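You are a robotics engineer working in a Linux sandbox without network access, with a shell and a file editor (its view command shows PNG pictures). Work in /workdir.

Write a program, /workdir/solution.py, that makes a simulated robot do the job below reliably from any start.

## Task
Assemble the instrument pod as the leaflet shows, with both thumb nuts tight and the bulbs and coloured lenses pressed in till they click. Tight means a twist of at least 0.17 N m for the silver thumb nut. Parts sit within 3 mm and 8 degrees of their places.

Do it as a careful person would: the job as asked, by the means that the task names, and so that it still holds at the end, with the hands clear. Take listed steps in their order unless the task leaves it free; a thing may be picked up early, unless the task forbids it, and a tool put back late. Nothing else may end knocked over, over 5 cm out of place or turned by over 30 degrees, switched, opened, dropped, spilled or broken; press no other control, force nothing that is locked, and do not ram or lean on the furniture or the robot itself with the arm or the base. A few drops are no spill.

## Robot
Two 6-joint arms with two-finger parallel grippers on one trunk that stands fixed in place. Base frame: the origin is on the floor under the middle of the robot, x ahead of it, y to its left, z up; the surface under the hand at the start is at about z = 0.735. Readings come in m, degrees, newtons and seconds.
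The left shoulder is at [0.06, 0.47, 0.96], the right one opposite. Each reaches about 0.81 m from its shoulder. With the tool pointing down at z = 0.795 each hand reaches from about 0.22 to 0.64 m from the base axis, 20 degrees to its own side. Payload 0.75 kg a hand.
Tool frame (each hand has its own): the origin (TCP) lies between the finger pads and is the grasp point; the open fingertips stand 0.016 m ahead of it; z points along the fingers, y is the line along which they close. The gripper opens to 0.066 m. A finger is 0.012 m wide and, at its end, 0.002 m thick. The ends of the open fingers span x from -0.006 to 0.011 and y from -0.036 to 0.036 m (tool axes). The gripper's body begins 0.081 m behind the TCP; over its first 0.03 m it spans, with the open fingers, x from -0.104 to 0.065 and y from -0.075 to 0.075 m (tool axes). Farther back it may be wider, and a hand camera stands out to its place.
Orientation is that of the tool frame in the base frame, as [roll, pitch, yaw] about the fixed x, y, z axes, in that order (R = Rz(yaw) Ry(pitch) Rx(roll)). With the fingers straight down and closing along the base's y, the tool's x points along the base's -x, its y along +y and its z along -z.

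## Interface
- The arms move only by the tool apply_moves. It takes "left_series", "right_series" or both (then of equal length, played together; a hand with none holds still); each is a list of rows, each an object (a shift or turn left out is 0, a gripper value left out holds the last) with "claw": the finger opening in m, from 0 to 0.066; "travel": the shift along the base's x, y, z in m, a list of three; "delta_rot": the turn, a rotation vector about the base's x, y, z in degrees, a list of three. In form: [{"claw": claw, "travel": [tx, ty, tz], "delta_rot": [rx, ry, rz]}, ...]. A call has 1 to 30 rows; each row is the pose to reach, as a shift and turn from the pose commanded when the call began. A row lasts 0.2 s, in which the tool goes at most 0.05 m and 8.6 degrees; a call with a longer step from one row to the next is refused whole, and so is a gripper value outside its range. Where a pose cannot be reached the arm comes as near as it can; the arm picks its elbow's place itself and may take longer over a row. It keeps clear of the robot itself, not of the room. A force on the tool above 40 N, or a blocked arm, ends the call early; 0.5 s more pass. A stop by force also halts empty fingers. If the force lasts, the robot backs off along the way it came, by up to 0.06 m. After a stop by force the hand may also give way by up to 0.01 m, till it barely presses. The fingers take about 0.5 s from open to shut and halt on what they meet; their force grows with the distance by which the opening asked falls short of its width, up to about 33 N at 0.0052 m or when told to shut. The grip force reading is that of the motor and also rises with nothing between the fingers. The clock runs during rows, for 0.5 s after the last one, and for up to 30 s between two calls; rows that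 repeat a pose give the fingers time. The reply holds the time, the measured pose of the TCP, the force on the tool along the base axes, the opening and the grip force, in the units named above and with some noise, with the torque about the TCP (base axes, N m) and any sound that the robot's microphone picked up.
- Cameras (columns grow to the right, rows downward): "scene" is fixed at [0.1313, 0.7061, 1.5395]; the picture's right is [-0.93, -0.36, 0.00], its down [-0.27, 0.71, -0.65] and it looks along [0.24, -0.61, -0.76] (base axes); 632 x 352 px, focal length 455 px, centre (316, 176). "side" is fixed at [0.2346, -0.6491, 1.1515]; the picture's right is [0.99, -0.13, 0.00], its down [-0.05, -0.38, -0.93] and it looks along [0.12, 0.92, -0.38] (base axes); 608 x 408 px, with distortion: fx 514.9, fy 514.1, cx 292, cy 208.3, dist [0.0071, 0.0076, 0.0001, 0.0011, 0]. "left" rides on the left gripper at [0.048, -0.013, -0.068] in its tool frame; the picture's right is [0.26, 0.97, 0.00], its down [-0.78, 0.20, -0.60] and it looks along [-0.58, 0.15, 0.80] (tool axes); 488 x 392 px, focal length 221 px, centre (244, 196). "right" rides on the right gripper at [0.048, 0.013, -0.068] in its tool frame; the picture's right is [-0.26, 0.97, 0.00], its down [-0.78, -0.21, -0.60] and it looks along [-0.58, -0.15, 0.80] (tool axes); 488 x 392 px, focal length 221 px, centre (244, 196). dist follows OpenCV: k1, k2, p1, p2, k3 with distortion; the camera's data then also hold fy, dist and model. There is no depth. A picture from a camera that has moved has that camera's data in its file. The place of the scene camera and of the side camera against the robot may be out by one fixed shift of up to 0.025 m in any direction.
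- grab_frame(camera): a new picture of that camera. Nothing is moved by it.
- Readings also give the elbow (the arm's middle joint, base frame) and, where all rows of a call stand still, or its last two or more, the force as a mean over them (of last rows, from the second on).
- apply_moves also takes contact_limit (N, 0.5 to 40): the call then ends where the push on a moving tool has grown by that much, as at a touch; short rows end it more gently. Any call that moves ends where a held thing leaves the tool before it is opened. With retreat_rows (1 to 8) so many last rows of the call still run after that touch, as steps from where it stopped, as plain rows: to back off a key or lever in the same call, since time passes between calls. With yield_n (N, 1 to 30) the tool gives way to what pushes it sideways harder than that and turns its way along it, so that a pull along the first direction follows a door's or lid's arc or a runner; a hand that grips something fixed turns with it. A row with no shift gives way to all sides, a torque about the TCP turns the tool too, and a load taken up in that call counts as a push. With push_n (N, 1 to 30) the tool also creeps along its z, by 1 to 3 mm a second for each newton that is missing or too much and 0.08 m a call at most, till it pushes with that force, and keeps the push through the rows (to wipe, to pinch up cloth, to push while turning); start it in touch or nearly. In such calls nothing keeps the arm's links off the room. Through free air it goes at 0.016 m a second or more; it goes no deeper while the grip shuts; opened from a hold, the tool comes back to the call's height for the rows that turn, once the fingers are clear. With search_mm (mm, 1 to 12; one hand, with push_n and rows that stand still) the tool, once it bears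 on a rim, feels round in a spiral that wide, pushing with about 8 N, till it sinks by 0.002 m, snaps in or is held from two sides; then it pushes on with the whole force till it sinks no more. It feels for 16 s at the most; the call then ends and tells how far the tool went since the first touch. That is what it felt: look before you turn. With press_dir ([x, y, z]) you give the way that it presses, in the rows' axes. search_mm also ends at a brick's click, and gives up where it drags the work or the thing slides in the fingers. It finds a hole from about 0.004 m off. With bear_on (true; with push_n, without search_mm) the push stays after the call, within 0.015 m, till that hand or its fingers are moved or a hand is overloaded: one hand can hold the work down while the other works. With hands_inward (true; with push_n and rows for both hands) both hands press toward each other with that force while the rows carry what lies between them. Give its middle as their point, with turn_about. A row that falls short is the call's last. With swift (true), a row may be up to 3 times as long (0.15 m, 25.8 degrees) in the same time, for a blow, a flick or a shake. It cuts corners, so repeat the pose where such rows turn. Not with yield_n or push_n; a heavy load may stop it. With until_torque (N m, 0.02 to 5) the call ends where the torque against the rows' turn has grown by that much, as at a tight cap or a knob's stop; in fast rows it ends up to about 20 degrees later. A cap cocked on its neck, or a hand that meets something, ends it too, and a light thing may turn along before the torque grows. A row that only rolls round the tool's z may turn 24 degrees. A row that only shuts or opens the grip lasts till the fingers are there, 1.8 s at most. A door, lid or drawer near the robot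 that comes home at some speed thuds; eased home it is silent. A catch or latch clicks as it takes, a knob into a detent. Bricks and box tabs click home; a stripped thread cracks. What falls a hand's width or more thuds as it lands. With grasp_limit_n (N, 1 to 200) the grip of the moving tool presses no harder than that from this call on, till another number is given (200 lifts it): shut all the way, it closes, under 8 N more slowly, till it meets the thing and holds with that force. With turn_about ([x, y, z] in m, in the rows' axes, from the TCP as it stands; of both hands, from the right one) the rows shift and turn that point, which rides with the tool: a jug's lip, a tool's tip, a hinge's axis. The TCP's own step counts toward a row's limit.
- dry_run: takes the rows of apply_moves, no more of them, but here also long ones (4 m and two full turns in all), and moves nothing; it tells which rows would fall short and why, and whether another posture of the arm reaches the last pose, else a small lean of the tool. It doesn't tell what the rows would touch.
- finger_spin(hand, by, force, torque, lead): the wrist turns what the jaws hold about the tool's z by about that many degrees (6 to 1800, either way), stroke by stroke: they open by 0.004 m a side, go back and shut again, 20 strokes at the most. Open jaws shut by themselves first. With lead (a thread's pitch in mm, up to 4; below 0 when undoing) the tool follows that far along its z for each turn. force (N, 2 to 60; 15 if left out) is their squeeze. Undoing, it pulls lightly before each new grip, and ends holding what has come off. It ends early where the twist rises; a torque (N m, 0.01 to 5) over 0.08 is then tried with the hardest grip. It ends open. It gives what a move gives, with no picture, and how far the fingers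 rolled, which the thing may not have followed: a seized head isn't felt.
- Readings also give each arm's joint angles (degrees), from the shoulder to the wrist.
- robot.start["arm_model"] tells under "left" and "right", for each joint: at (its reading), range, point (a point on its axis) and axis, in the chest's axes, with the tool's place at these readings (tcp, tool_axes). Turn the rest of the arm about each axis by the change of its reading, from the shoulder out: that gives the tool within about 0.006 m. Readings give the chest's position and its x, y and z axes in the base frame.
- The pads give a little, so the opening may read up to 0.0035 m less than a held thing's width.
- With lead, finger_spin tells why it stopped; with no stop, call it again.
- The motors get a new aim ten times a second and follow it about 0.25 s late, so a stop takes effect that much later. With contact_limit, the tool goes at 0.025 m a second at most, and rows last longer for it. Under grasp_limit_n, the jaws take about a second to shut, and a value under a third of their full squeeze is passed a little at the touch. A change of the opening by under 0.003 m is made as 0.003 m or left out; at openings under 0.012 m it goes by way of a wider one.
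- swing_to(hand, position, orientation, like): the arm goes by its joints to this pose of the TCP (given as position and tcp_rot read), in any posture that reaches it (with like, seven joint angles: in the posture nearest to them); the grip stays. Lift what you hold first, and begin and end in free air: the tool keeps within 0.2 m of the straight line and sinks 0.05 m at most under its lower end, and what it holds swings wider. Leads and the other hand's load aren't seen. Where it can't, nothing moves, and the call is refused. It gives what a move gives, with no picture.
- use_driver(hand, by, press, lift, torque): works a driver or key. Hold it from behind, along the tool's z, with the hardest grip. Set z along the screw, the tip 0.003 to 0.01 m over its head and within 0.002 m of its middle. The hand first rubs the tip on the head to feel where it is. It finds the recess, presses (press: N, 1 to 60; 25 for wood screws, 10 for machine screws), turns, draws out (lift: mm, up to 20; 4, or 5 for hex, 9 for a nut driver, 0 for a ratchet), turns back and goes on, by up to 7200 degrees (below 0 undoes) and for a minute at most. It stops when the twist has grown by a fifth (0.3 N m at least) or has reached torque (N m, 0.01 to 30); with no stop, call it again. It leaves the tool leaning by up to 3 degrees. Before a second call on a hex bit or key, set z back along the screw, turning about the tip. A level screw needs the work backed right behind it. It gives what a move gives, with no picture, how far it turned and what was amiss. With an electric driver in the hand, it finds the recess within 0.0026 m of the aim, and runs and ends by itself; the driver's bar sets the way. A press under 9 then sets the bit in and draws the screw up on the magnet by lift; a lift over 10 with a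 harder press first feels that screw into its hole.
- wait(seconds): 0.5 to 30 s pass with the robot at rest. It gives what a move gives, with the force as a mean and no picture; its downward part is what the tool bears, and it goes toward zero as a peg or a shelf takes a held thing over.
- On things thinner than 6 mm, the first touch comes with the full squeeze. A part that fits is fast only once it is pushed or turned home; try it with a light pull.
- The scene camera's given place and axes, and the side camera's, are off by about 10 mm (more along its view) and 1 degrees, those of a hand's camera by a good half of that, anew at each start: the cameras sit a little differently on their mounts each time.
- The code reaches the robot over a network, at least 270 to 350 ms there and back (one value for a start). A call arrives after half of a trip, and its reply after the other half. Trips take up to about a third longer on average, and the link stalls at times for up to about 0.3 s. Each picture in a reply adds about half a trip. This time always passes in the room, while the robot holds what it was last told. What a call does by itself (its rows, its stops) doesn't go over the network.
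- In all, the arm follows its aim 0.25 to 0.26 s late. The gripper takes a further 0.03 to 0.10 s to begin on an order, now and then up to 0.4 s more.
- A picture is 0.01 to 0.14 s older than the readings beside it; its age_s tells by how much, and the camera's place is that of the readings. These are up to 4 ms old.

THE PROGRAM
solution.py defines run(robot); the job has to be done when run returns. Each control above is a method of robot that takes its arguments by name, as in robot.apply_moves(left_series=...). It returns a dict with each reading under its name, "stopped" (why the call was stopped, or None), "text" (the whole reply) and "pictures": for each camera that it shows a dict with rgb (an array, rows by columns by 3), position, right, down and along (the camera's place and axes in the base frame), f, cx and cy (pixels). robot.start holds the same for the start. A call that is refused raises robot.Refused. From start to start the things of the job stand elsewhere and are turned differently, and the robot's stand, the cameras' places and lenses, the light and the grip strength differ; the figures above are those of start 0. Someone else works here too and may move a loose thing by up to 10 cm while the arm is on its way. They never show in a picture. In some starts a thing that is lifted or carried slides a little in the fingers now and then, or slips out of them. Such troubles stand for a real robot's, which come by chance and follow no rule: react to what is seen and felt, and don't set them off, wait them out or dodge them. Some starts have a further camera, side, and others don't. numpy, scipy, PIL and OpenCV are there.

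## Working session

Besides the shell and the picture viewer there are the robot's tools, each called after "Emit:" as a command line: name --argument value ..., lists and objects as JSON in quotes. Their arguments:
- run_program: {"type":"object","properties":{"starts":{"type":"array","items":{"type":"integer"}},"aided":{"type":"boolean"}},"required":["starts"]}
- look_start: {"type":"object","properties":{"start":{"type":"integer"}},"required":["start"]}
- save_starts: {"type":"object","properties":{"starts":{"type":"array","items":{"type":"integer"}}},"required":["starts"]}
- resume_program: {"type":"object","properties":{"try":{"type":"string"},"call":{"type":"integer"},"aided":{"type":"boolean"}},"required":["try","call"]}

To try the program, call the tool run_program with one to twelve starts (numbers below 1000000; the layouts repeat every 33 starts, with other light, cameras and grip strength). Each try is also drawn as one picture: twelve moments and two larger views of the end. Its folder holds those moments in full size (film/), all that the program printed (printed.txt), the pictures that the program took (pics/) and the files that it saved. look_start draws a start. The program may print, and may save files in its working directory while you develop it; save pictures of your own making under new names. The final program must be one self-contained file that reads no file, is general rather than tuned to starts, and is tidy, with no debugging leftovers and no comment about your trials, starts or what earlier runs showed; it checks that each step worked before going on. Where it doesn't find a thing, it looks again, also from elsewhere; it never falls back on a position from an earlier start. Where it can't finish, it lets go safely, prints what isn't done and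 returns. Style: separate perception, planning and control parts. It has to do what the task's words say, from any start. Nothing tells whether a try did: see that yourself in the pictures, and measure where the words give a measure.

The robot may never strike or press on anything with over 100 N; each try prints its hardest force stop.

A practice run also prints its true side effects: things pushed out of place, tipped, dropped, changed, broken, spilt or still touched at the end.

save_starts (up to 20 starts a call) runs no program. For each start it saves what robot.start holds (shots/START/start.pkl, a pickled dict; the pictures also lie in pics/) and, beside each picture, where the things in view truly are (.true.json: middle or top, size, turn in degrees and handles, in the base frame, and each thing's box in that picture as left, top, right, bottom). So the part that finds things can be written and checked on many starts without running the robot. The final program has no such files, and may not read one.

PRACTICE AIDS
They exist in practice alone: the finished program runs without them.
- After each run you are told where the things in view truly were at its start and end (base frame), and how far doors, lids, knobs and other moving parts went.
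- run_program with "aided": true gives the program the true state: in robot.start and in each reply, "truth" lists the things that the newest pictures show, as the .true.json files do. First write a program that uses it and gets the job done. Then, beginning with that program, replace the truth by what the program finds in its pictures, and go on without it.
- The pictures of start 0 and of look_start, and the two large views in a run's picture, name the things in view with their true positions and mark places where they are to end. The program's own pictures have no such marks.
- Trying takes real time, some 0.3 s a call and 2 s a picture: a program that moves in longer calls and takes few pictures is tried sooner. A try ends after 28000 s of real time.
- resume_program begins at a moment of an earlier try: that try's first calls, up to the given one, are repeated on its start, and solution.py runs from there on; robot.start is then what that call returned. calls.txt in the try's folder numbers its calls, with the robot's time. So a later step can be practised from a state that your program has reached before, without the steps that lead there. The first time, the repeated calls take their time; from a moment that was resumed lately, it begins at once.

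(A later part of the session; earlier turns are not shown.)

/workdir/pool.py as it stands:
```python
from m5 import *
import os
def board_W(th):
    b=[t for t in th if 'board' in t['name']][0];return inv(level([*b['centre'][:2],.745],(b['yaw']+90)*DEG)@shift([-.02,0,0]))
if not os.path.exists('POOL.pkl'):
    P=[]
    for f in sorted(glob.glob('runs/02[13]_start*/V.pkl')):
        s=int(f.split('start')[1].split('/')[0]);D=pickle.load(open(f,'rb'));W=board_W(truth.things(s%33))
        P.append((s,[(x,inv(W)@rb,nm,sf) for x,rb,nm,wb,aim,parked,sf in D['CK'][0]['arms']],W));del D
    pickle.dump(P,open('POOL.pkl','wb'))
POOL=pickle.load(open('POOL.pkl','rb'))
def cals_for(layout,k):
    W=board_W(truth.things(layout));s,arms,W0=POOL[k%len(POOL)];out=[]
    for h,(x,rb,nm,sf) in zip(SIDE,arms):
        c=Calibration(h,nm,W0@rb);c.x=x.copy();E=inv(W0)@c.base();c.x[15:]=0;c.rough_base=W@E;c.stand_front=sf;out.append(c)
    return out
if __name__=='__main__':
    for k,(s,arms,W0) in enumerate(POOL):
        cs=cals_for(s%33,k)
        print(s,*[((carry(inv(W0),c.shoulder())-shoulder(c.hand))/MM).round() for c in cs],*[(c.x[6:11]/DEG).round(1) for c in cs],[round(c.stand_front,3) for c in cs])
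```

```bash
cd /workdir && cat src/e_parts.py
```

```text
# ======================================================================================
# Perception: the loose parts. A part's frame has its origin at the end that goes in first and its
# z along its axis; a gauge's x points to its key.
# ======================================================================================

WOOD = np.array([170.0, 138, 98])


def excess(rgb, channel):
    """How far one colour channel stands above the two others."""
    return (rgb[..., channel] - np.delete(rgb, channel, -1).max(-1)) / (rgb[..., channel] + 20)


def neutral(rgb):
    return ramp(abs(warmth(rgb) - 0.045), 0.16, 0.09) * ramp(excess(rgb, 1), 0.15, 0.05)


TINTS = {
    "red": lambda rgb: ramp(excess(rgb, 0), 0.33, 0.48),
    "green": lambda rgb: ramp(excess(rgb, 1), 0.12, 0.28),
    "blue": lambda rgb: ramp(excess(rgb, 2), 0.22, 0.33),
    "brass": lambda rgb: ramp((rgb[..., 1] - rgb[..., 2]) / (rgb[..., 1] + 20), 0.32, 0.45),
    "teal": lambda rgb: (ramp((rgb[..., 1] - rgb[..., 0]) / (rgb[..., 1] + 20), 0.27, 0.4)
                         * ramp(excess(rgb, 2), 0.14, 0.07)),
    "grey": lambda rgb: neutral(rgb) * ramp(rgb @ LIGHT, 30, 70),
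    "pale": lambda rgb: neutral(rgb) * ramp(rgb.min(-1), 95, 135),
    "black": lambda rgb: ramp(rgb.max(-1), 105, 80) * ramp(abs(warmth(rgb)), 0.2, 0.12),
}


@dataclass
class Solid:
    """A convex piece of a part."""
    corners: np.ndarray
    tint: str = None
    planes: np.ndarray = None

    def __post_init__(self):
        if self.planes is None:
            self.planes = faces(self.corners)

    def moved(self, T):
        return Solid(carry(T, self.corners), self.tint, self.planes @ inv(T))

    def hides(self, points, eye):
        """Whether the solid lies between each point and the eye."""
        height = points @ self.planes[:, :3].T + self.planes[:, 3] + 0.05 * MM
        rate = (eye - points) @ self.planes[:, :3].T
        t = -height / np.where(abs(rate) < 1e-9, 1e-9, rate)
        return np.where(rate < 0, t, 0).max(1) < np.where(rate >= 0, t, 1).min(1)

    def skin(self, step):
        """Points spread over the surface."""
        points = []
        for a, b, c in self.corners[ConvexHull(self.corners).simplices]:
            n = int(max(np.linalg.norm(b - a), np.linalg.norm(c - a), np.linalg.norm(c - b)) / step * 1.5) + 1
            u, v = np.triu_indices(n + 1)
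            points.append(a + np.outer(u / n, b - a) + np.outer((v - u) / n, c - a))
        points = np.vstack(points)
        return points[np.unique(np.round(points / step), axis=0, return_index=True)[1]]


def slab(tint, *layers):
    """A solid from outlines (mm), each given with its height."""
    return Solid(np.vstack([np.c_[outline[0], np.full(len(outline[0]), z)] for z, outline in layers]) * MM, tint)


def lathe(tint, *profile):
    """A round solid from its profile of (height, radius) in mm."""
    return slab(tint, *((z, circle(0, 0, r * 1.003, 32)) for z, r in profile))


def finger_solids(opening):
    return [Solid(corners) for corners in finger_corners(opening)]


def unscreened(view, edges, screens):
    for screen in screens:
        edges = edges.only(~screen.hides(edges.points, view.eye))
    return edges


def outline_edges(view, solid, others, alike, reach):
    """A solid's outline as the camera sees it past the others, and not against those that look alike.

    Its contrast is taken from the picture.
    """
    ring = cv2.convexHull(view.project(solid.corners).astype(np.float32), returnPoints=False)[:, 0]
    corners = solid.corners[np.r_[ring, ring[0]]]
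    run = np.r_[0, np.linalg.norm(np.diff(view.project(corners), axis=0), axis=1).cumsum()]
    at = np.linspace(0, run[-1], int(np.clip(run[-1] / 2, 12, 70)), endpoint=False) + 1e-3
    k = np.clip(np.searchsorted(run, at) - 1, 0, len(ring) - 1)
    along = corners[k + 1] - corners[k]
    points = corners[k] + along * ((at - run[k]) / np.maximum(run[k + 1] - run[k], 1e-6))[:, None]
    normals = unit(np.cross(along, view.eye - points))
    depth = ((points - solid.corners.mean(0)) * normals).sum(1, keepdims=True)
    normals *= np.sign(depth)
    aside = (reach + 1) * view.local(points)[:, 2:] / view.focal
    within, beyond = points - normals * np.minimum(aside, abs(depth)), points + normals * aside
    inner, outer = view.colours(view.project(np.array([within, beyond])))
    hue = unit(inner + outer)
    mix = unit(inner - outer - 0.6 * hue * ((inner - outer) * hue).sum(1, keepdims=True))
    clear = np.ones(len(at), bool)
    for other in alike:
        clear &= ~other.hides(2 * (points + 0.5 * MM * normals) - view.eye, view.eye)
    return unscreened(view, Edges(points, unit(along), normals, mix, np.zeros(len(at))).only(clear), others)


@dataclass(eq=False)
class Kind:
    """What a part looks like: its solids, the tint by which it is spotted, and the marks on its top and bottom."""
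    name: str
    tint: str
    solids: list
    marks: Edges = None
    under_marks: Edges = None
    needle: tuple = None
    outlined: bool = True
    banded: bool = False

    def __post_init__(self):
        self.corners = np.vstack([s.corners for s in self.solids])
        self.skin = np.vstack([s.skin(3.5 * MM) for s in self.solids])
        self.hull = np.vstack([self.corners[::2], self.skin[::1 + len(self.skin) // 60]])
        self.height = self.corners[:, 2].max()
        self.radius = max(s.corners[:, 1].max() for s in self.solids)
        self.middle = self.height / 2 * Z
        self.keyed = self.needle is not None or not self.outlined
        self.lying = shift(self.radius * Z) @ turn(1, np.pi / 2) @ shift(-self.middle)

    @cached_property
    def probes(self):
        """A few points just under the surface of each solid."""
        step = max(self.radius, self.height / 2) / 3
        return [(s.tint, s.skin(step) - 0.6 * MM * unit(s.skin(step) - s.corners.mean(0))) for s in self.solids]

    def edges(self, view, pose, reach, screens=()):
        solids, parts = [s.moved(pose) for s in self.solids] if self.outlined else [], []
        for solid in solids:
            others = [s for s in solids if s is not solid]
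            parts.append(outline_edges(view, solid, [*others, *screens], [] if self.banded else others, reach))
        for marks, up in ((self.marks, pose[:3, 2]), (self.under_marks, -pose[:3, 2])):
            if marks:
                marks = marks.moved(pose)
                rays = unit(view.eye - marks.points)
                plain = (rays @ up > 0.3) & ((marks.facing <= 0) | ((rays * marks.normals).sum(1) > 0.3))
                parts.append(unscreened(view, marks.only(plain), screens))
        return joined(parts)

    def fit(self, views, pose, prior, reaches=(4, 3, 2, 2), screens=()):
        """Fits the part's edges to pictures. A round part keeps the spin it was given."""
        fit = fit_shape(views, lambda view, T, reach: self.edges(view, T, reach, screens), pose, prior, reaches,
                        self.middle)
        if not self.keyed:
            fit.pose = fit.pose @ turn(2, -yaw_of(inv(pose) @ fit.pose))
        return fit


def lens_kind(tint):
    return Kind(tint + " lens", tint, [lathe(tint, (0, 3.2), (1.5, 4.25), (7, 4.25)),
                                       lathe(tint, (7, 6.3), (14.5, 6.05), (16.7, 5.2), (17.8, 3.3))])


def gauge_kind(name, body, angle, length):
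    needle = joined([line_edges((3, 0.6 * side, DIAL), (length, 0.6 * side, DIAL), side * Y, RED, length)
                     for side in (1, -1)])
    solids = [lathe("grey", (0, body), (28.8, body)), lathe("grey", (28.8, body + 2), (31.1, body + 2)),
              lathe("pale", (31.1, body - 2.9), (34.8, body - 2.9)),
              Solid(box_corners((body - 1, body + 4.3), (-3, 3), (5.5, 13.5)), "black")]
    hub = flat_edges(circle(0, 0, 1.9, 10), DIAL + 0.5, -LIGHT)
    return Kind(name, "pale", solids, needle.moved(turn(2, angle)) + hub, needle=(angle, length))


DIAL = 33.8
BULB = Kind("bulb", "pale", [lathe("brass", (0, 2.3), (2, 3.7), (7.5, 3.75)), lathe("grey", (7.5, 6), (15.6, 6)),
                             lathe("pale", (16.4, 5), (23.5, 5), (26.7, 2.8))], banded=True)
LENSES = {tint: lens_kind(tint) for tint in COLLARS}
NUT = Kind("thumb nut", "pale", [lathe("grey", (0, 8.7), (2.2, 8.7)), lathe("grey", (2.2, 12), (11.9, 12))],
           flat_edges(circle(0, 0, 12, 30), 11.9, LIGHT, 1) + flat_edges(circle(0, 0, 3.1, 20), 11.9, -LIGHT),
           flat_edges(circle(0, 0, 3.1, 20), 0, -LIGHT))
GAUGES = (gauge_kind("speedometer", 26.9, 125 * DEG, 19), gauge_kind("fuel gauge", 17.8, 60 * DEG, 11))
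FASCIA = Kind("fascia", "teal", [slab("teal", *((z, rounded_box(*POD_OUTLINE, 8)) for z in (0, FASCIA_TOP))),
                                 slab("black", *((z, rounded_box(*BAR, 4, 20)) for z in (FASCIA_TOP, BAR_TOP)))],
              FASCIA_EDGES, outlined=False)


@dataclass(eq=False)
class Part:
    """A part, its pose, whether it rests level, and its pose in the pod's frame once it has been fitted."""
    kind: Kind
    pose: np.ndarray
    steady: bool = True
    seat: np.ndarray = None

    @property
    def middle(self):
        return carry(self.pose, self.kind.middle)

    @property
    def solids(self):
        return [s.moved(self.pose) for s in self.kind.solids]


# ======================================================================================
# Perception: finding the parts
# ======================================================================================

WORK_AREA = Grid((-0.21, 0.245), (-0.43, 0.43), 0.002)


def masked(view, solids):
    hidden = view.hidden | silhouette(view, [solid.corners for solid in solids], 1)
    return View(view.rgb, view.focal, view.centre, view.pose, hidden)


def spots(views, kind, count):
    """The likeliest places of a kind of part: where its tint stands out from what is around."""
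    large = kind.radius > 0.015
    image = mosaic(views, WORK_AREA, 0.028 if large else 0.003, lambda rgb: TINTS[kind.tint](rgb)[..., None])[..., 0]
    width = (0.55 * kind.radius if large else 0.005) / WORK_AREA.step
    score = cv2.GaussianBlur(image, (0, 0), width) - cv2.GaussianBlur(image, (0, 0), 2.5 * width)
    found = []
    while len(found) < count and score.max() > 0.05:
        row, column = np.unravel_index(score.argmax(), score.shape)
        cv2.circle(score, (int(column), int(row)), int(3.5 * width), 0, -1)
        found.append(np.r_[WORK_AREA.place(row, column), 0])
    return found


def best_views(views, point, count):
    """The views that show a place most sharply and in full."""
    ring = point + np.c_[circle(0, 0, 0.015, 8)[0], np.zeros(8)]
    rays = np.array([v.eye - point for v in views])
    merit = [v.sees(ring).mean() ** 3 for v in views] * np.maximum(unit(rays)[:, 2] - 0.4, 0) / (rays ** 2).sum(1)
    return [views[k] for k in np.argsort(-merit)[:count] if merit[k] > 0.1 * merit.max()]


def attitudes(kind):
    """The turns in which a part may lie, their tilts, and whether each is one in which it rests on a level top."""
    if kind.keyed:
        resting, leaning = (0, 90), (9, 17, 25)
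    elif kind is NUT:
        resting, leaning = (0, 90, 180), (25, 50, 68, 112, 130, 155)
    else:
        resting, leaning = (0, 90, 180), (65, 115)
    tilts, yaws = np.array([(tilt, yaw) for tilt in resting + leaning
                            for yaw in (range(0, 360, 15 if tilt == 90 else 30) if tilt % 180 else [0])]).T
    return turn(2, yaws * DEG) @ turn(1, tilts * DEG), tilts, np.isin(tilts, resting)


def tint_share(views, kind, poses):
    """For each pose, how much of the part falls on the right tints in the pictures."""
    totals, counts = np.zeros((2, len(kind.probes), len(poses)))
    for total, count, (tint, probes) in zip(totals, counts, kind.probes):
        points = placed(poses, probes)
        for view in views:
            seen = view.sees(points)
            total += (TINTS[tint](view.colours(view.project(points))) * seen).sum(1)
            count += 0.7 * seen.sum(1) + 0.3 * len(probes)
    return totals.sum(0) / counts.sum(0) * (1 if kind.keyed else ramp((totals / counts).min(0), -0.2, 0.3))


def isolation(views, kind, pose):
    """How little of the part's tint there is right around it in the pictures."""
    shares = []
    for view in views:
        inner, outer = (silhouette(view, [carry(pose, kind.corners)], grow) for grow in (2, 6))
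        around = view.rgb[outer & ~inner & ~view.hidden]
        shares.append(TINTS[kind.tint](around).mean() if len(around) else 0)
    return ramp(np.mean(shares), 0.75, 0.1)


def needle_turn(views, kind, pose):
    """How far a gauge is turned about its axis from the given pose, by its red needle."""
    angle, length = kind.needle
    turns = np.arange(-180, 180, 2) * DEG
    rays = turn(2, angle + turns)[:, None, :3, 0] * np.linspace(3, length, 12)[:, None] + DIAL * Z
    points = carry(pose, rays * MM)
    redness = sum((v.colours(v.project(points)) @ RED) * v.sees(points) for v in views)
    return turns[gaussian_filter1d(np.sort(redness)[:, :8].mean(1), 1, mode="wrap").argmax()]


def settled(kind, poses, floor):
    """The poses raised or lowered until the part just touches the floor."""
    points = placed(poses, kind.hull)
    return shift((floor(points) - points[..., 2]).max(1, keepdims=True) * Z) @ poses


def over_step(kind, poses, floor):
    """Whether the floor under a part has a step on which it could lean."""
    return np.ptp(floor(placed(poses, kind.hull)), axis=-1) > 2 * MM


def resting_prior(steady):
    return spread([4 * MM, 4 * MM, (0.1 if steady else 4) * MM], np.array([0.5, 0.5, 15]) * DEG if steady else 15 * DEG)


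@dataclass
class Sighting:
    pose: np.ndarray
    steady: bool
    score: float


def refine(views, kind, pose, steady):
    """Fits a resting part's edges from a pose that is nearly right, and scores the result from 0 to 1."""
    if kind is FASCIA:
        fit = kind.fit(views, pose, resting_prior(steady), (10, 7, 5, 3, 2, 2))
        return Sighting(fit.pose, steady, fit.share - 0.05 * (not steady))
    fit = kind.fit(views, pose, resting_prior(steady), (6, 4, 3, 2, 2))
    if kind.needle:
        fit = kind.fit(views, fit.pose @ turn(2, needle_turn(views, kind, fit.pose)), resting_prior(steady))
    score = np.sqrt(fit.share * tint_share(views, kind, fit.pose[None])[0]) * isolation(views, kind, fit.pose)
    return Sighting(fit.pose, steady, score - (0 if steady else 0.04 if kind.keyed or kind is NUT else 0.12))


def recognise(views, kind, spot, floor, tries=4):
    """The pose near a spot in which a part best explains the pictures. It leans only where the floor has a step."""
    turns, tilts, steady = attitudes(kind)
    poses = shift(spot) @ turns @ shift(-kind.middle)
    for step in (max(4 * MM, kind.radius / 4), 1.5 * MM):
        moves = shift([(x, y, 0) for x in np.arange(-2, 3) * step for y in np.arange(-2, 3) * step])
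        tried = settled(kind, (moves[None] @ poses[:, None]).reshape(-1, 4, 4), floor)
        shares = tint_share(views, kind, tried).reshape(len(poses), -1)
        poses = tried.reshape(len(poses), -1, 4, 4)[np.arange(len(poses)), shares.argmax(1)]
    possible = (shares.max(1) > 0.3) & (steady | over_step(kind, poses, floor))
    promise, found = shares.max(1) - 0.04 * ~steady + (kind is NUT) * (tilts % 180 == 0), []
    while len(found) < tries and possible.any():
        k = np.where(possible, promise, -np.inf).argmax()
        found.append(refine(views, kind, poses[k], steady[k]))
        alike = turns[:, :3, 2] @ turns[k, :3, 2] > np.cos((7 if kind.keyed else 35) * DEG)
        possible &= ~alike | (steady != steady[k])
        promise -= (0.1 if kind.keyed else 0.02) * (tilts == tilts[k])
    return max(found, key=lambda s: s.score, default=Sighting(poses[0], True, 0))


def find_fascia(views):
    def pattern(p):
        d = box_distance(p, *POD_OUTLINE)
        holes = [np.hypot(p[..., 0], p[..., 1] - y * MM) < r * MM for y, r in FASCIA_HOLES]
        plate = (d < 0) & ~np.any([*holes, box_distance(p, *BAR) < 0], 0)
        return np.where(plate, 1.0, -1.0 * (d < 12))

    grid = Grid(WORK_AREA.x, WORK_AREA.y, 0.003)
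    image = mosaic(views, grid, FASCIA_TOP * MM, lambda rgb: 2 * TINTS["teal"](rgb)[..., None] - 1)[..., 0]
    _, pose = best_placement(image, grid, pattern, 0.135, np.arange(0, 360, 4) * DEG)
    views = best_views(views, pose[:3, 3], 4) or views
    return max((refine(views, FASCIA, pose @ turn(2, yaw), steady) for yaw in (0, np.pi) for steady in (True, False)),
               key=lambda s: s.score)


def find_again(views, part, floor):
    """The best sighting of a part about where it was believed to be."""
    kind, rest = part.kind, settled(part.kind, part.pose[None], floor)
    found = [find_fascia(views) if kind is FASCIA else recognise(views, kind, part.middle, floor, 6)]
    if part.steady:
        found.append(refine(views, kind, rest[0], True))
    if over_step(kind, rest, floor)[0]:
        found.append(refine(views, kind, part.pose, False))
    return max(found, key=lambda s: s.score)


def rough_pod(views, covered, yaw=0):
    """The pod's pose to within a few millimetres and near a yaw, by its dark back or by the fascia that covers it."""
    if covered:
        tint, height = "teal", COVER * MM
    else:
        tint, height = "black", 0.01
    grid = Grid((-0.16, 0.18), (-0.26, 0.26), 0.003)
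    image = mosaic(views, grid, height, lambda rgb: 2 * TINTS[tint](rgb)[..., None] - 1)[..., 0]

    def pattern(p):
        d = box_distance(p, *POD_OUTLINE)
        return np.where(d < 0, 1.0, -1.5 * (d < 15))

    return best_placement(image, grid, pattern, 0.135, yaw + np.arange(-90, 90, 3) * DEG)[1]


def find_parts(views, kind, count, floor):
    """Up to count parts of a kind, the surest first."""
    if kind is FASCIA:
        found = [find_fascia(views)]
    else:
        close = [(spot, best_views(views, spot, 3)) for spot in spots(views, kind, count + 5)]
        found = [recognise(near, kind, spot, floor, 4 if kind is NUT else 2) for spot, near in close if near]
    parts = []
    for sighting in sorted(found, key=lambda s: -s.score):
        part = Part(kind, sighting.pose, sighting.steady)
        if sighting.score > 0.45 and all(np.linalg.norm(part.middle - p.middle) > 1.6 * kind.radius for p in parts):
            parts.append(part)
    return parts[:count]


class Scene:
    """What is known of the pod and the parts."""
    POD_BOX = slab("black", *((z, rounded_box(*POD_OUTLINE, 8)) for z in (0, POD_RIM)))

    def __init__(self):
        self.pod = self.pod_as_seen = np.eye(4)
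        self.parts = []

    def fitted(self, *kinds):
        return [p for p in self.parts if p.seat is not None and (not kinds or p.kind in kinds)]

    def loose(self, *kinds):
        return [p for p in self.parts if p.seat is None and (not kinds or p.kind in kinds)]

    def floor_for(self, part=None):
        """A function that gives the height at which a part would come to rest over some points."""
        tops = [(shift(np.array([x, y, 0]) * MM), (0, 0, *RACK_HALF), 10) for x, y, _ in RACKS]
        tops.append((self.pod, POD_OUTLINE, POD_FLOOR))
        for other in (p for p in self.parts if p is not part):
            if other.kind is FASCIA:
                tops += [(other.pose, POD_OUTLINE, FASCIA_TOP), (other.pose, BAR, BAR_TOP)]
            elif other.kind in GAUGES and other.seat is not None:
                tops.append((other.pose, (0, 0, *[other.kind.radius / MM] * 3), other.kind.height / MM))

        def floor(points):
            height = floor_height(points)
            for pose, outline, top in tops:
                over = box_distance(carry(inv(pose), points), *outline) < -1
                height = np.where(over, np.maximum(height, pose[2, 3] + top * MM), height)
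            return height

        return floor

    def pod_edges(self, view, pose, _=None):
        """The edges of the pod, or of the fascia on it, that the fitted parts don't hide from a camera."""
        covers = self.fitted(FASCIA)
        edges = FASCIA_EDGES.moved(covers[0].seat) if covers else POD_EDGES
        screens = [s.moved(pose @ p.seat) for p in self.fitted(*((NUT, *LENSES.values()) if covers else ()))
                   for s in p.kind.solids]
        return unscreened(view, from_above(view, edges.moved(pose)), screens)

    def dials_in_place(self, view):
        """Checks the pod's place by the gauges' dials, all that shows of it through the holes of a held fascia."""
        if not self.fitted(*GAUGES):
            return True
        dials = joined([(p.kind.marks + flat_edges(circle(0, 0, p.kind.radius / MM - 5.2, 40), DIAL + 0.7, LIGHT))
                        .moved(p.seat) for p in self.fitted(*GAUGES)])
        fit = fit_shape([view], rigid(dials), self.pod, spread([5 * MM, 5 * MM, 0.3 * MM], 0.2 * DEG), (9, 6, 4, 3, 2))
        return fit.expected < 20 or (fit.share > 0.45 and np.linalg.norm(gap(self.pod, fit.pose)[:2]) < 6 * MM)

    def guess_pod(self, views):
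        return rough_pod(views, self.fitted(FASCIA), yaw_of(self.pod))

    def fit_pod(self, views, guess):
        prior = spread([5 * MM, 5 * MM, MM], [0.3 * DEG, 0.3 * DEG, 3 * DEG])
        return fit_shape(views, self.pod_edges, guess, prior, (12, 8, 6, 4, 3, 2, 2))

    def adopt(self, fit):
        """Takes the pod's pose from a fit, if that is good. As seen, it carries the errors of the arm that saw it."""
        if fit.share < 0.55 or fit.good < 30:
            return False
        self.pod, self.pod_as_seen = level([*fit.pose[:2, 3], 0], yaw_of(fit.pose)), fit.pose
        for part in self.fitted():
            part.pose = self.pod @ part.seat
        return True

    def see_pod(self, views, guess=None):
        """Updates the pod's pose if the pictures show it."""
        return self.adopt(self.fit_pod(views, self.pod if guess is None else guess))

    def glimpse_pod(self, view, enough=0.55):
        """Updates the pod's pose from a picture that may show little of it. False if the pod is not where it was."""
        if view.sees(self.pod_edges(view, self.pod).points).sum() < 60:
            return True
        fit = self.fit_pod([view], self.pod)
        return self.adopt(fit) or fit.share >= enough

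    def take_stock(self, views, wanted, inside_pod=False):
        """Finds loose parts until there are as many of each kind as wanted, if the pictures show them."""
        known = [s for p in self.parts if not (inside_pod and p.kind is FASCIA) for s in p.solids]
        views = [masked(v, known + ([] if inside_pod else [self.POD_BOX.moved(self.pod)])) for v in views]
        for kind, count in wanted.items():
            missing = count - sum(p.kind is kind for p in self.parts)
            found = find_parts(views, kind, missing, self.floor_for()) if missing else []
            self.parts += found
            views = [masked(v, [s for p in found for s in p.solids]) for v in views] if found else views


def see_held(view, mount, held, grasped, opening):
    """Fits a held part's pose in the tool frame. It may have slid between the fingers, or more rarely turned.

    One picture tells little of a small part's distance, which therefore stays near that at which it was grasped.
    """
    view, fingers = View(view.rgb, view.focal, view.centre, mount), finger_solids(opening)
    kind, spin = held.kind, np.r_[0, 0, 0, held.pose[:3, 2]] * 2 * DEG

    def fit(slide, metres, degrees, reaches):
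        scatter = np.diag(np.r_[np.multiply(metres, MM), np.multiply(degrees, DEG)] ** 2) + np.outer(spin, spin)
        return kind.fit([view], shift(slide * MM) @ held.pose, np.linalg.inv(scatter), reaches, fingers)

    best = fit(0 * Z, (1.5, 0.5, 1), (0.3, 0.3, 0.3), (4, 3, 2, 2))
    if best.share < 0.8:
        far = (9, 7, 5, 4, 3, 2, 2)
        others = [(fit(slide, (4, 1, 4), (0.3, 0.3, 0.3), far), 0.08) for slide in (0 * Z, 4 * Z, 3 * X, -3 * X)]
        others.append((fit(0 * Z, (4, 1, 4), (3, 8, 3), far), 0.2))
        best = max((best, 0), *others, key=lambda option: option[0].share - option[1]
                   - 15 * np.linalg.norm(carry(option[0].pose, kind.middle) - held.middle))[0]
    middle = carry(best.pose, kind.middle)
    ray = unit(middle - view.eye)
    doubt = 1 / (1 + (kind.radius / 0.012) ** 2)
    best.pose = shift(doubt * ((carry(grasped, kind.middle) - middle) @ ray) * ray) @ best.pose
    return best


def see_nut(view, place):
    """Where a thumb nut is that stood upright at a place a moment ago, or None if the picture doesn't show it."""
    prior = spread([4 * MM, 4 * MM, 0.6 * MM], 0.3 * DEG)
    fit = max((NUT.fit([view], shift(place + np.r_[offset, 0] * MM), prior, (14, 9, 6, 4, 3, 2, 2))
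               for offset in [(0, 0), *circle(0, 0, 6, 6)[0]]), key=lambda fit: fit.share)
    return np.r_[fit.pose[:2, 3], place[2]] if fit.share > 0.48 else None


def hidden_by_hand(view, opening, held):
    """Mask of what the fingers and the held part hide from a camera that is posed in the tool frame."""
    mask = silhouette(view, [solid.corners for solid in held.solids] if held else [], 4)
    if held and held.kind is FASCIA:
        holes = [np.c_[circle(0, y, r - 2.5, 24)[0], np.full(24, FASCIA_TOP)] * MM for y, r in FASCIA_HOLES]
        mask &= ~silhouette(view, [carry(held.pose, hole) for hole in holes])
    return mask | silhouette(view, finger_corners(opening), 4)


def stands_at(view, kind, pose):
    """Whether a bulb or a lens shows its tint where the pose puts its head. Highlights may cover half of it."""
    ring = circle(0, 0, 3.5, 12)[0] * MM
    points = carry(pose, np.vstack([np.c_[ring, np.full(12, kind.height - drop * MM)] for drop in (2.5, 7)]))[None]
    return (TINTS[kind.tint](view.colours(view.project(points))) * view.sees(points)).mean() > 0.45
```

```bash
cd /workdir && cat m28.py && cat m21.py && cat x10.py
```

```text
# first legs of pegs in every layout: which makeshifts are needed?
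from pool import *
def desc(tr):
    g=tr.grip;G=g.approach;K='along' if g.width>.015 else 'stem' if g.width<.011 else 'across';t=carry(g.tool,FINGERTIPS)/MM
    return 'LR'[tr.hand]+' %s t%.0f r%.0f c%.1f/%.1f sk%.0f z%.0f%s'%(K,tl(tr.start@G),np.arcsin((tr.start@G)[2,1])/DEG,tr.cost,g.taking,np.linalg.norm(gap(g.tool,G)[3:])/DEG,t[2],'' if K=='along' else 'H' if g.tool[2,2]<-.2 else 'S' if g.tool[2,2]>.2 else 'V')
own={s%33:k for k,(s,_,_) in enumerate(POOL)}
if __name__=='__main__':
  for s in range(int(sys.argv[1]),33,2):
    sc,_=scene_of(s);cals=cals_for(s,own.get(s,s));out=[]
    for K,seat in seats():
        p=[p for p in sc.parts if p.kind is K and p.seat is None][0]
        if K in LENSES.values() or (K is BULB and len(sys.argv)>2):
            try:
                tr=plan_transfer(cals,p,seat,obstacles_for(sc,p),([],[]),(0,0))
                if tr.grip.taking or tr.cost>5: out.append('%s%s %s'%(K.name[:4],(p.middle[:2]/MM).round(),desc(tr)))
            except Failed: out.append('%s%s FAIL'%(K.name[:4],(p.middle[:2]/MM).round()))
        p.seat=seat;p.pose=seat
    if out: print(s,' | '.join(out),flush=True)
from pool import *
def free(sc,p,pose):
    skin=carry(pose,p.kind.skin if p else POD_SKIN)[::3]
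    others=np.vstack([FIXED_OBSTACLES[FIXED_OBSTACLES[:,2]>1*MM],*([carry(sc.pod,POD_SKIN)] if p else []),*(carry(q.pose,q.kind.skin) for q in sc.parts if q is not p)])
    if cKDTree(others[:,:2]).query(skin[:,:2])[0].min()<.008: return False
    if p is None or p.kind is FASCIA: return box_distance(skin,*BOARD).max()<0
    return np.ptp(floor_height(skin))<MM and -.16<pose[0,3]<.2 and abs(pose[1,3])<.36
def move(sc,rng,which):
    for _ in range(400):
        p=None if which=='pod' else [q for q in sc.parts if q.kind is FASCIA][0] if which=='fascia' else sc.parts[rng.integers(len(sc.parts))]
        a=rng.uniform(0,2*np.pi);d=rng.uniform(.03,.1)*np.array([np.cos(a),np.sin(a),0]);old=sc.pod if p is None else p.pose
        pose=shift(old[:3,3]+d)@turn(2,rng.uniform(-15,15)*DEG)@shift(-old[:3,3])@old
        if free(sc,p,pose):
            if p is None: sc.pod=pose
            else: p.pose=settled(p.kind,pose[None],sc.floor_for(p))[0]
            return '%s%s'%(p.kind.name if p else 'pod',(d[:2]/MM).round())
    return 'none'
def sample(i,which):
    rng=np.random.default_rng(i);s=i%33;sc,_=scene_of(s,rng.integers(2));cals=cals_for(s,rng.integers(24));out=[];t0=time.time()
    what=move(sc,rng,which) if which!='none' else ''
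    for K,seat in seats():
        sc.pod=sc.pod@level([*rng.normal(0,1.2*MM,2),0],rng.normal(0,.4*DEG))
        for q in sc.fitted(): q.pose=sc.pod@q.seat
        p=[p for p in sc.parts if p.kind is K and p.seat is None][0];o=K.name[:4]+':';worst=0
        for leg in range(5):
            try: tr=plan_transfer(cals,p,sc.pod@seat,obstacles_for(sc,p),([],[]),(0,0))
            except Failed: o+='FAIL%s'%(p.middle/MM).round();worst=99;break
            o+='LR'[tr.hand]+'(%.0f)'%tr.cost;p.pose=tr.goal if tr.final or tr.goal[2,2]>-.1 else level(tr.goal[:3,3]*(1,1,0),np.arctan2(tr.goal[1,2],tr.goal[0,2]))@K.lying;worst=max(worst,tr.cost)
            if tr.final: break
        else: worst=99;o+='LOOP'
        p.seat=seat;p.pose=sc.pod@seat
        if K is NUT:
            home=np.r_[seat[:2,3],COVER*MM]
            try: plan_teamwork(cals,sc.pod,carry(sc.pod,home),obstacles_for(sc,p))
            except Failed: o+='TEAMFAIL';worst=99
            p.seat=shift(home);sc.pod=sc.pod@level([*rng.normal(0,2*MM,2),0],rng.normal(-3*DEG,2.5*DEG))
        if worst>9: out.append(o)
    print(i,s,what,'%.0fs'%(time.time()-t0),*out,flush=True)
if __name__=='__main__':
    for i in range(int(sys.argv[2]),int(sys.argv[3])): sample(i,sys.argv[1])
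import os
START=int(os.getcwd().split('start')[-1]) if 'start' in os.getcwd() else 0
def fmt(x,n=1): return '['+' '.join('%.*f'%(n,v) for v in np.ravel(x))+']'
def across(z,bite,pitch,skew):
    return [g for s in {skew,-skew} for p in (pitch,-pitch) for g in [Grip(t,shift(z*MM*Z)@turn(0,s*DEG)@shift(-z*MM*Z)@t,12.6*MM,0.) for t in [grip_at((0,0,z),bite,0,p)]]]
def along(bite,asides):
    K=LENSES['red'];return [Grip(*[shift(K.middle)@turn(0,np.pi/2)@grip_at(0*Z,bite,az,0,a)]*2,K.height,0.) for az in (0,180) for a in asides]
CLASSES=dict(A=across(10,2,135,40),B=across(10,.5,135,40),C=across(16,2,135,40),D=across(10,.5,135,20),E=across(10,2,45,40),F=across(16,2,45,40),G=along(1,(0,)),I=across(14.5,2,45,0),J=across(14.5,2,45,0))
def choose(job,name):
    out=[]
    for part in job.scene.loose(*LENSES.values()):
        if abs(part.pose[2,2])>.3: continue
        S=Sites([a.calibration for a in job.arms],part.kind,CLASSES[name],part.pose[None],obstacles_for(job.scene,part),[[],[]],True)
        T=part.pose@S.ways;ok=(abs(T[...,2,1])<.05)&((abs(-T[...,2,2]-.707)<.05)|(name=='I'))
        S.costs[:,0][:,~ok]=np.inf;S.best=S.costs.min(-1)
        while np.isfinite(S.best).any():
            h,p,g=np.unravel_index(S.best.argmin(),S.best.shape)
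            if S.confirm(h,p,g):
                st,op=S.choice(h,p,g);out.append((S.best[h,p,g],part,Transfer(h,S.grips[g],st,op,st,op,False,0)));break
    return min(out,key=lambda o:o[0])[1:] if out else (None,None)
def true_pos(spy,part):
    f=spy.find(part.kind.name,True);return f[0][0] if f else np.full(3,np.nan)
def trial(job,spy,name,gentle):
    for _ in range(3):
        part,tr=choose(job,name)
        if part is None: log('NONE',name);return
        views=job.inspect(job.arms[tr.hand],part);hand=tr.hand
        p2,tr=choose(job,name)
        if p2 is part and tr.hand==hand: break
    else: return
    arm,kind,grip=job.arms[tr.hand],part.kind,tr.grip;arm.grip(tr.opening)
    arm.hover(tr.start@grip.approach);arm.line(shift((0.012+.5*kind.height)*Z)@tr.start@grip.approach);view=arm.look();before=true_pos(spy,part)
    one=kind.fit([view],tr.start,resting_prior(True),(6,4,3,2,2));part.pose=kind.fit([*views,view],tr.start,resting_prior(True)).pose
    ax=unit(np.cross(arm.pose[:3,0],part.middle-view.eye));lat=(carry(one.pose,kind.middle)-part.middle)@ax
    goal=part.pose@grip.approach
    if name=='I': goal=goal@shift(2.5*MM*Y)
    if name in 'IJ': goal=shift(-(2 if name=='I' else 3.5)*MM*unit(goal[:3,2]*(1,1,0)))@goal
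    arm.settle(goal,1.3*MM,.005);res=gap(goal,arm.pose)/U6;rd=[];t=NOW[0]
    for f in ((5,200) if gentle else (None,)):
        r=job.link.call('apply_moves',**{arm.hand+'_series':[{'claw':0.}]},**({'grasp_limit_n':f} if f else {}));rd+=[arm.opening/MM,r[arm.hand+'_grip_force'],NOW[0]-t]
    ok=arm.grips(grip.width);tool=arm.pose;out='MISS'
    if ok:
        pose=inv(arm.pose)@part.pose@grip.approach@inv(grip.tool);arm.held=Part(kind,shift((inv(grip.tool)-pose)[1,3]*Y)@pose);arm.grasp=Grasp(arm.pose,tr.opening,grip.width,arm.held.pose)
        try:
            arm.rise();view=arm.look();f=see_held(view,arm.calibration.mount(),arm.held,arm.grasp.pose,arm.opening)
            out='HELD %.2f %s open %.1f'%(f.share,fmt(untwist(f.pose@inv(arm.held.pose),arm.held.middle)/U6),arm.opening/MM) if arm.holds() else 'DROP'
            q=arm.q;arm.swing(q+np.array([10,-10,0,0,0,0])*DEG,q)
            if not arm.holds(): out='DROP '+out
        except Failed as e: out='DROP '+str(e)
        job.empty_hands(part)
    else: arm.grip(tr.opening);arm.rise()
    arm.look_at(part.middle,.22,0,10);after=true_pos(spy,part)
    log('TRIAL',name,'gentle' if gentle else 'hard',out,'moved %.0f'%(np.linalg.norm(after-before)/MM),'read',fmt(rd),'res',fmt(res[:3]),'lat %.1f/%.2f'%(lat/MM,one.share))
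def run(robot):
    spy=Spy(robot);job=Assembly(spy);job.survey();rng=np.random.default_rng(START)
    todo=[(n,g) for n in CLASSES for g in (0,1)];rng.shuffle(todo)
    for name,g in todo:
        for _ in range(2):
            try: trial(job,spy,name,int(g));break
            except Failed as e:
                log('FAILED',e)
                try: job.withdraw()
                except Exception: log(traceback.format_exc()[-500:])
            except Exception: log(traceback.format_exc()[-700:]);job.withdraw();break
        if NOW[0]>1000: break
    job.withdraw()
```

```bash
cd /workdir && cat ed.py && cat rp.py && ls *.py | tr '\n' ' ' && cat m26.py
```

```text
def sub(f,a,b):
    import glob
    f=glob.glob('/workdir/src/%s_*.py'%f)[0] if len(f)==1 else f
    s=open(f).read();assert s.count(a)==1,(f,a[:60],s.count(a));open(f,'w').write(s.replace(a,b))
def between(f,a,z,b):
    "replaces from a up to (not including) z"
    import glob
    f=glob.glob('/workdir/src/%s_*.py'%f)[0] if len(f)==1 else f
    s=open(f).read();assert s.count(a)==1,(f,a[:60],s.count(a));i=s.index(a);j=s.index(z,i+len(a)) if z else len(s);open(f,'w').write(s[:i]+b+s[j:])
# offline replay of a clean run's pictures: calibration + views
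from m5 import *
import json,os
class Rep:
    def __init__(s,run):
        s.run=run;s.start=int(run.split('start')[1]);s.dir=f'runs/{run}/pics'
        s.pics=sorted((int(f.split('_')[0]),f.split('_')[1][:-4]) for f in os.listdir(s.dir) if f.endswith('.png') and not f.startswith('000'))
        f=f'runs/{run}/cal.pkl'
        if os.path.exists(f): s.cals,s.wb=pickle.load(open(f,'rb'))
        else: s.calibrate();pickle.dump((s.cals,s.wb),open(f,'wb'))
    def pic(s,n):
        h=dict(s.pics)[n];j=json.load(open(f'{s.dir}/{n:03d}_{h}.json'));j['rgb']=np.array(Image.open(f'{s.dir}/{n:03d}_{h}.png').convert('RGB'));return h,j
    def calibrate(s):
        st=truth.start(s.start);rep=s;todo=list(s.pics)
        class R:
            start=dict(st);Refused=KeyError
        link=Link(R);s.cals={};s.wb={}
        class A(Arm):
            Q=None
            @property
            def q(a): return a.Q if a.Q is not None else read_joints(link.reply,a.hand)
            def swing(a,*stops): a.Q=stops[-1];a.parked=False
            def other_arm(a): o=[b for b in arms if b is not a][0];return arm_balls(o.hand,o.q)
            def look(a):
                if a.fresh is None:
                    n,h=todo.pop(0);assert h==a.hand,(n,h);a.fresh=j=rep.pic(n)[1]
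                    T=camera_pose(j)@inv(a.calibration.nominal_mount);a.Q=min((inverse(h,T,b) for b in(1,-1)),key=lambda q:abs(q-a.q).max())
                j,a.fresh=a.fresh,None
                R.grab_frame=lambda camera:{'pictures':{camera:j}}
                return Arm.look(a)
        arms=[A(link,h) for h in SIDE]
        for a in arms:
            a.fresh=None
            for o in arms:
                if o is not a: o.park()
            persist(4,lambda k:calibrate(a,(0,20,-20,35)[k]));s.cals[a.hand]=a.calibration;s.wb[a.hand]=a.white_balance
            print(a.hand,np.linalg.norm(a.calibration.errors(a.calibration.x),axis=1),'next',todo[0])
    def view(s,n,opening=.03,bend=None):
        h,j=s.pic(n);c=s.cals[h];T=camera_pose(j)@inv(c.nominal_mount)
        qs=[inverse(h,T,b) for b in (1,-1)];q=min(qs,key=lambda q:abs(q[3])) if bend is None else qs[bend<0]
        v=View((j['rgb']*s.wb[h]).astype(np.float32),j['f'],np.array([j['cx'],j['cy']])-.5,c.mount());v.hidden=hidden_by_hand(v,opening,None);v.pose=c.tool(q)@c.mount();s.q=q;s.tool=c.tool(q)
        return v
if __name__=='__main__': Rep(sys.argv[1])
a.py an1.py an2.py an3.py an4.py an5.py b.py ba.py ba2.py build.py cm.py core.py devkit.py dv.py ed.py final_024.py final_026.py fing.py fing2.py lib0.py lint.py m1.py m10.py m11.py m12.py m13.py m14.py m15.py m16.py m17.py m18.py m19.py m2.py m20.py m21.py m22.py m23.py m24.py m25.py m26.py m27.py m28.py m3.py m4.py m5.py m6.py m7.py m8.py m9.py mont.py pool.py rp.py solution.py sv.py t1.py t2.py truth.py vis0.py x1.py x10.py x2.py x3.py x4.py x5.py x6.py x7.py x8.py x9.py # the 162 case, and pegs at the far limit
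from rp import *
R=Rep('026_start162');cals=[R.cals[h] for h in SIDE];sc,_=scene_of(162);p=[p for p in sc.parts if p.kind is LENSES['red']][0];sc.parts=[p]
def desc(tr):
    g=tr.grip;G=g.approach;return 'LR'[tr.hand]+' tilt %.0f roll %.0f cost %.1f taking %.2f skew %.0f w %.0f tips %s z %s'%(tl(tr.start@G),np.arcsin((tr.start@G)[2,1])/DEG,tr.cost,g.taking,np.linalg.norm(gap(g.tool,G)[3:])/DEG,g.width/MM,carry(g.tool,FINGERTIPS)/MM,g.tool[:3,2])
for x in (175,185,195,205):
  for yaw in (0,30,60,90,120,150,180,210,240,270,300,330):
    p.pose=level([x*MM,-.0994,-.01],yaw*DEG)@p.kind.lying;t=time.time()
    try: print(x,yaw,desc(plan_transfer(cals,p,SEATS[8].pose,obstacles_for(sc,p),([],[]),(0,0))),'%.0fs'%(time.time()-t),flush=True)
    except Failed: print(x,yaw,'FAIL',flush=True)
```

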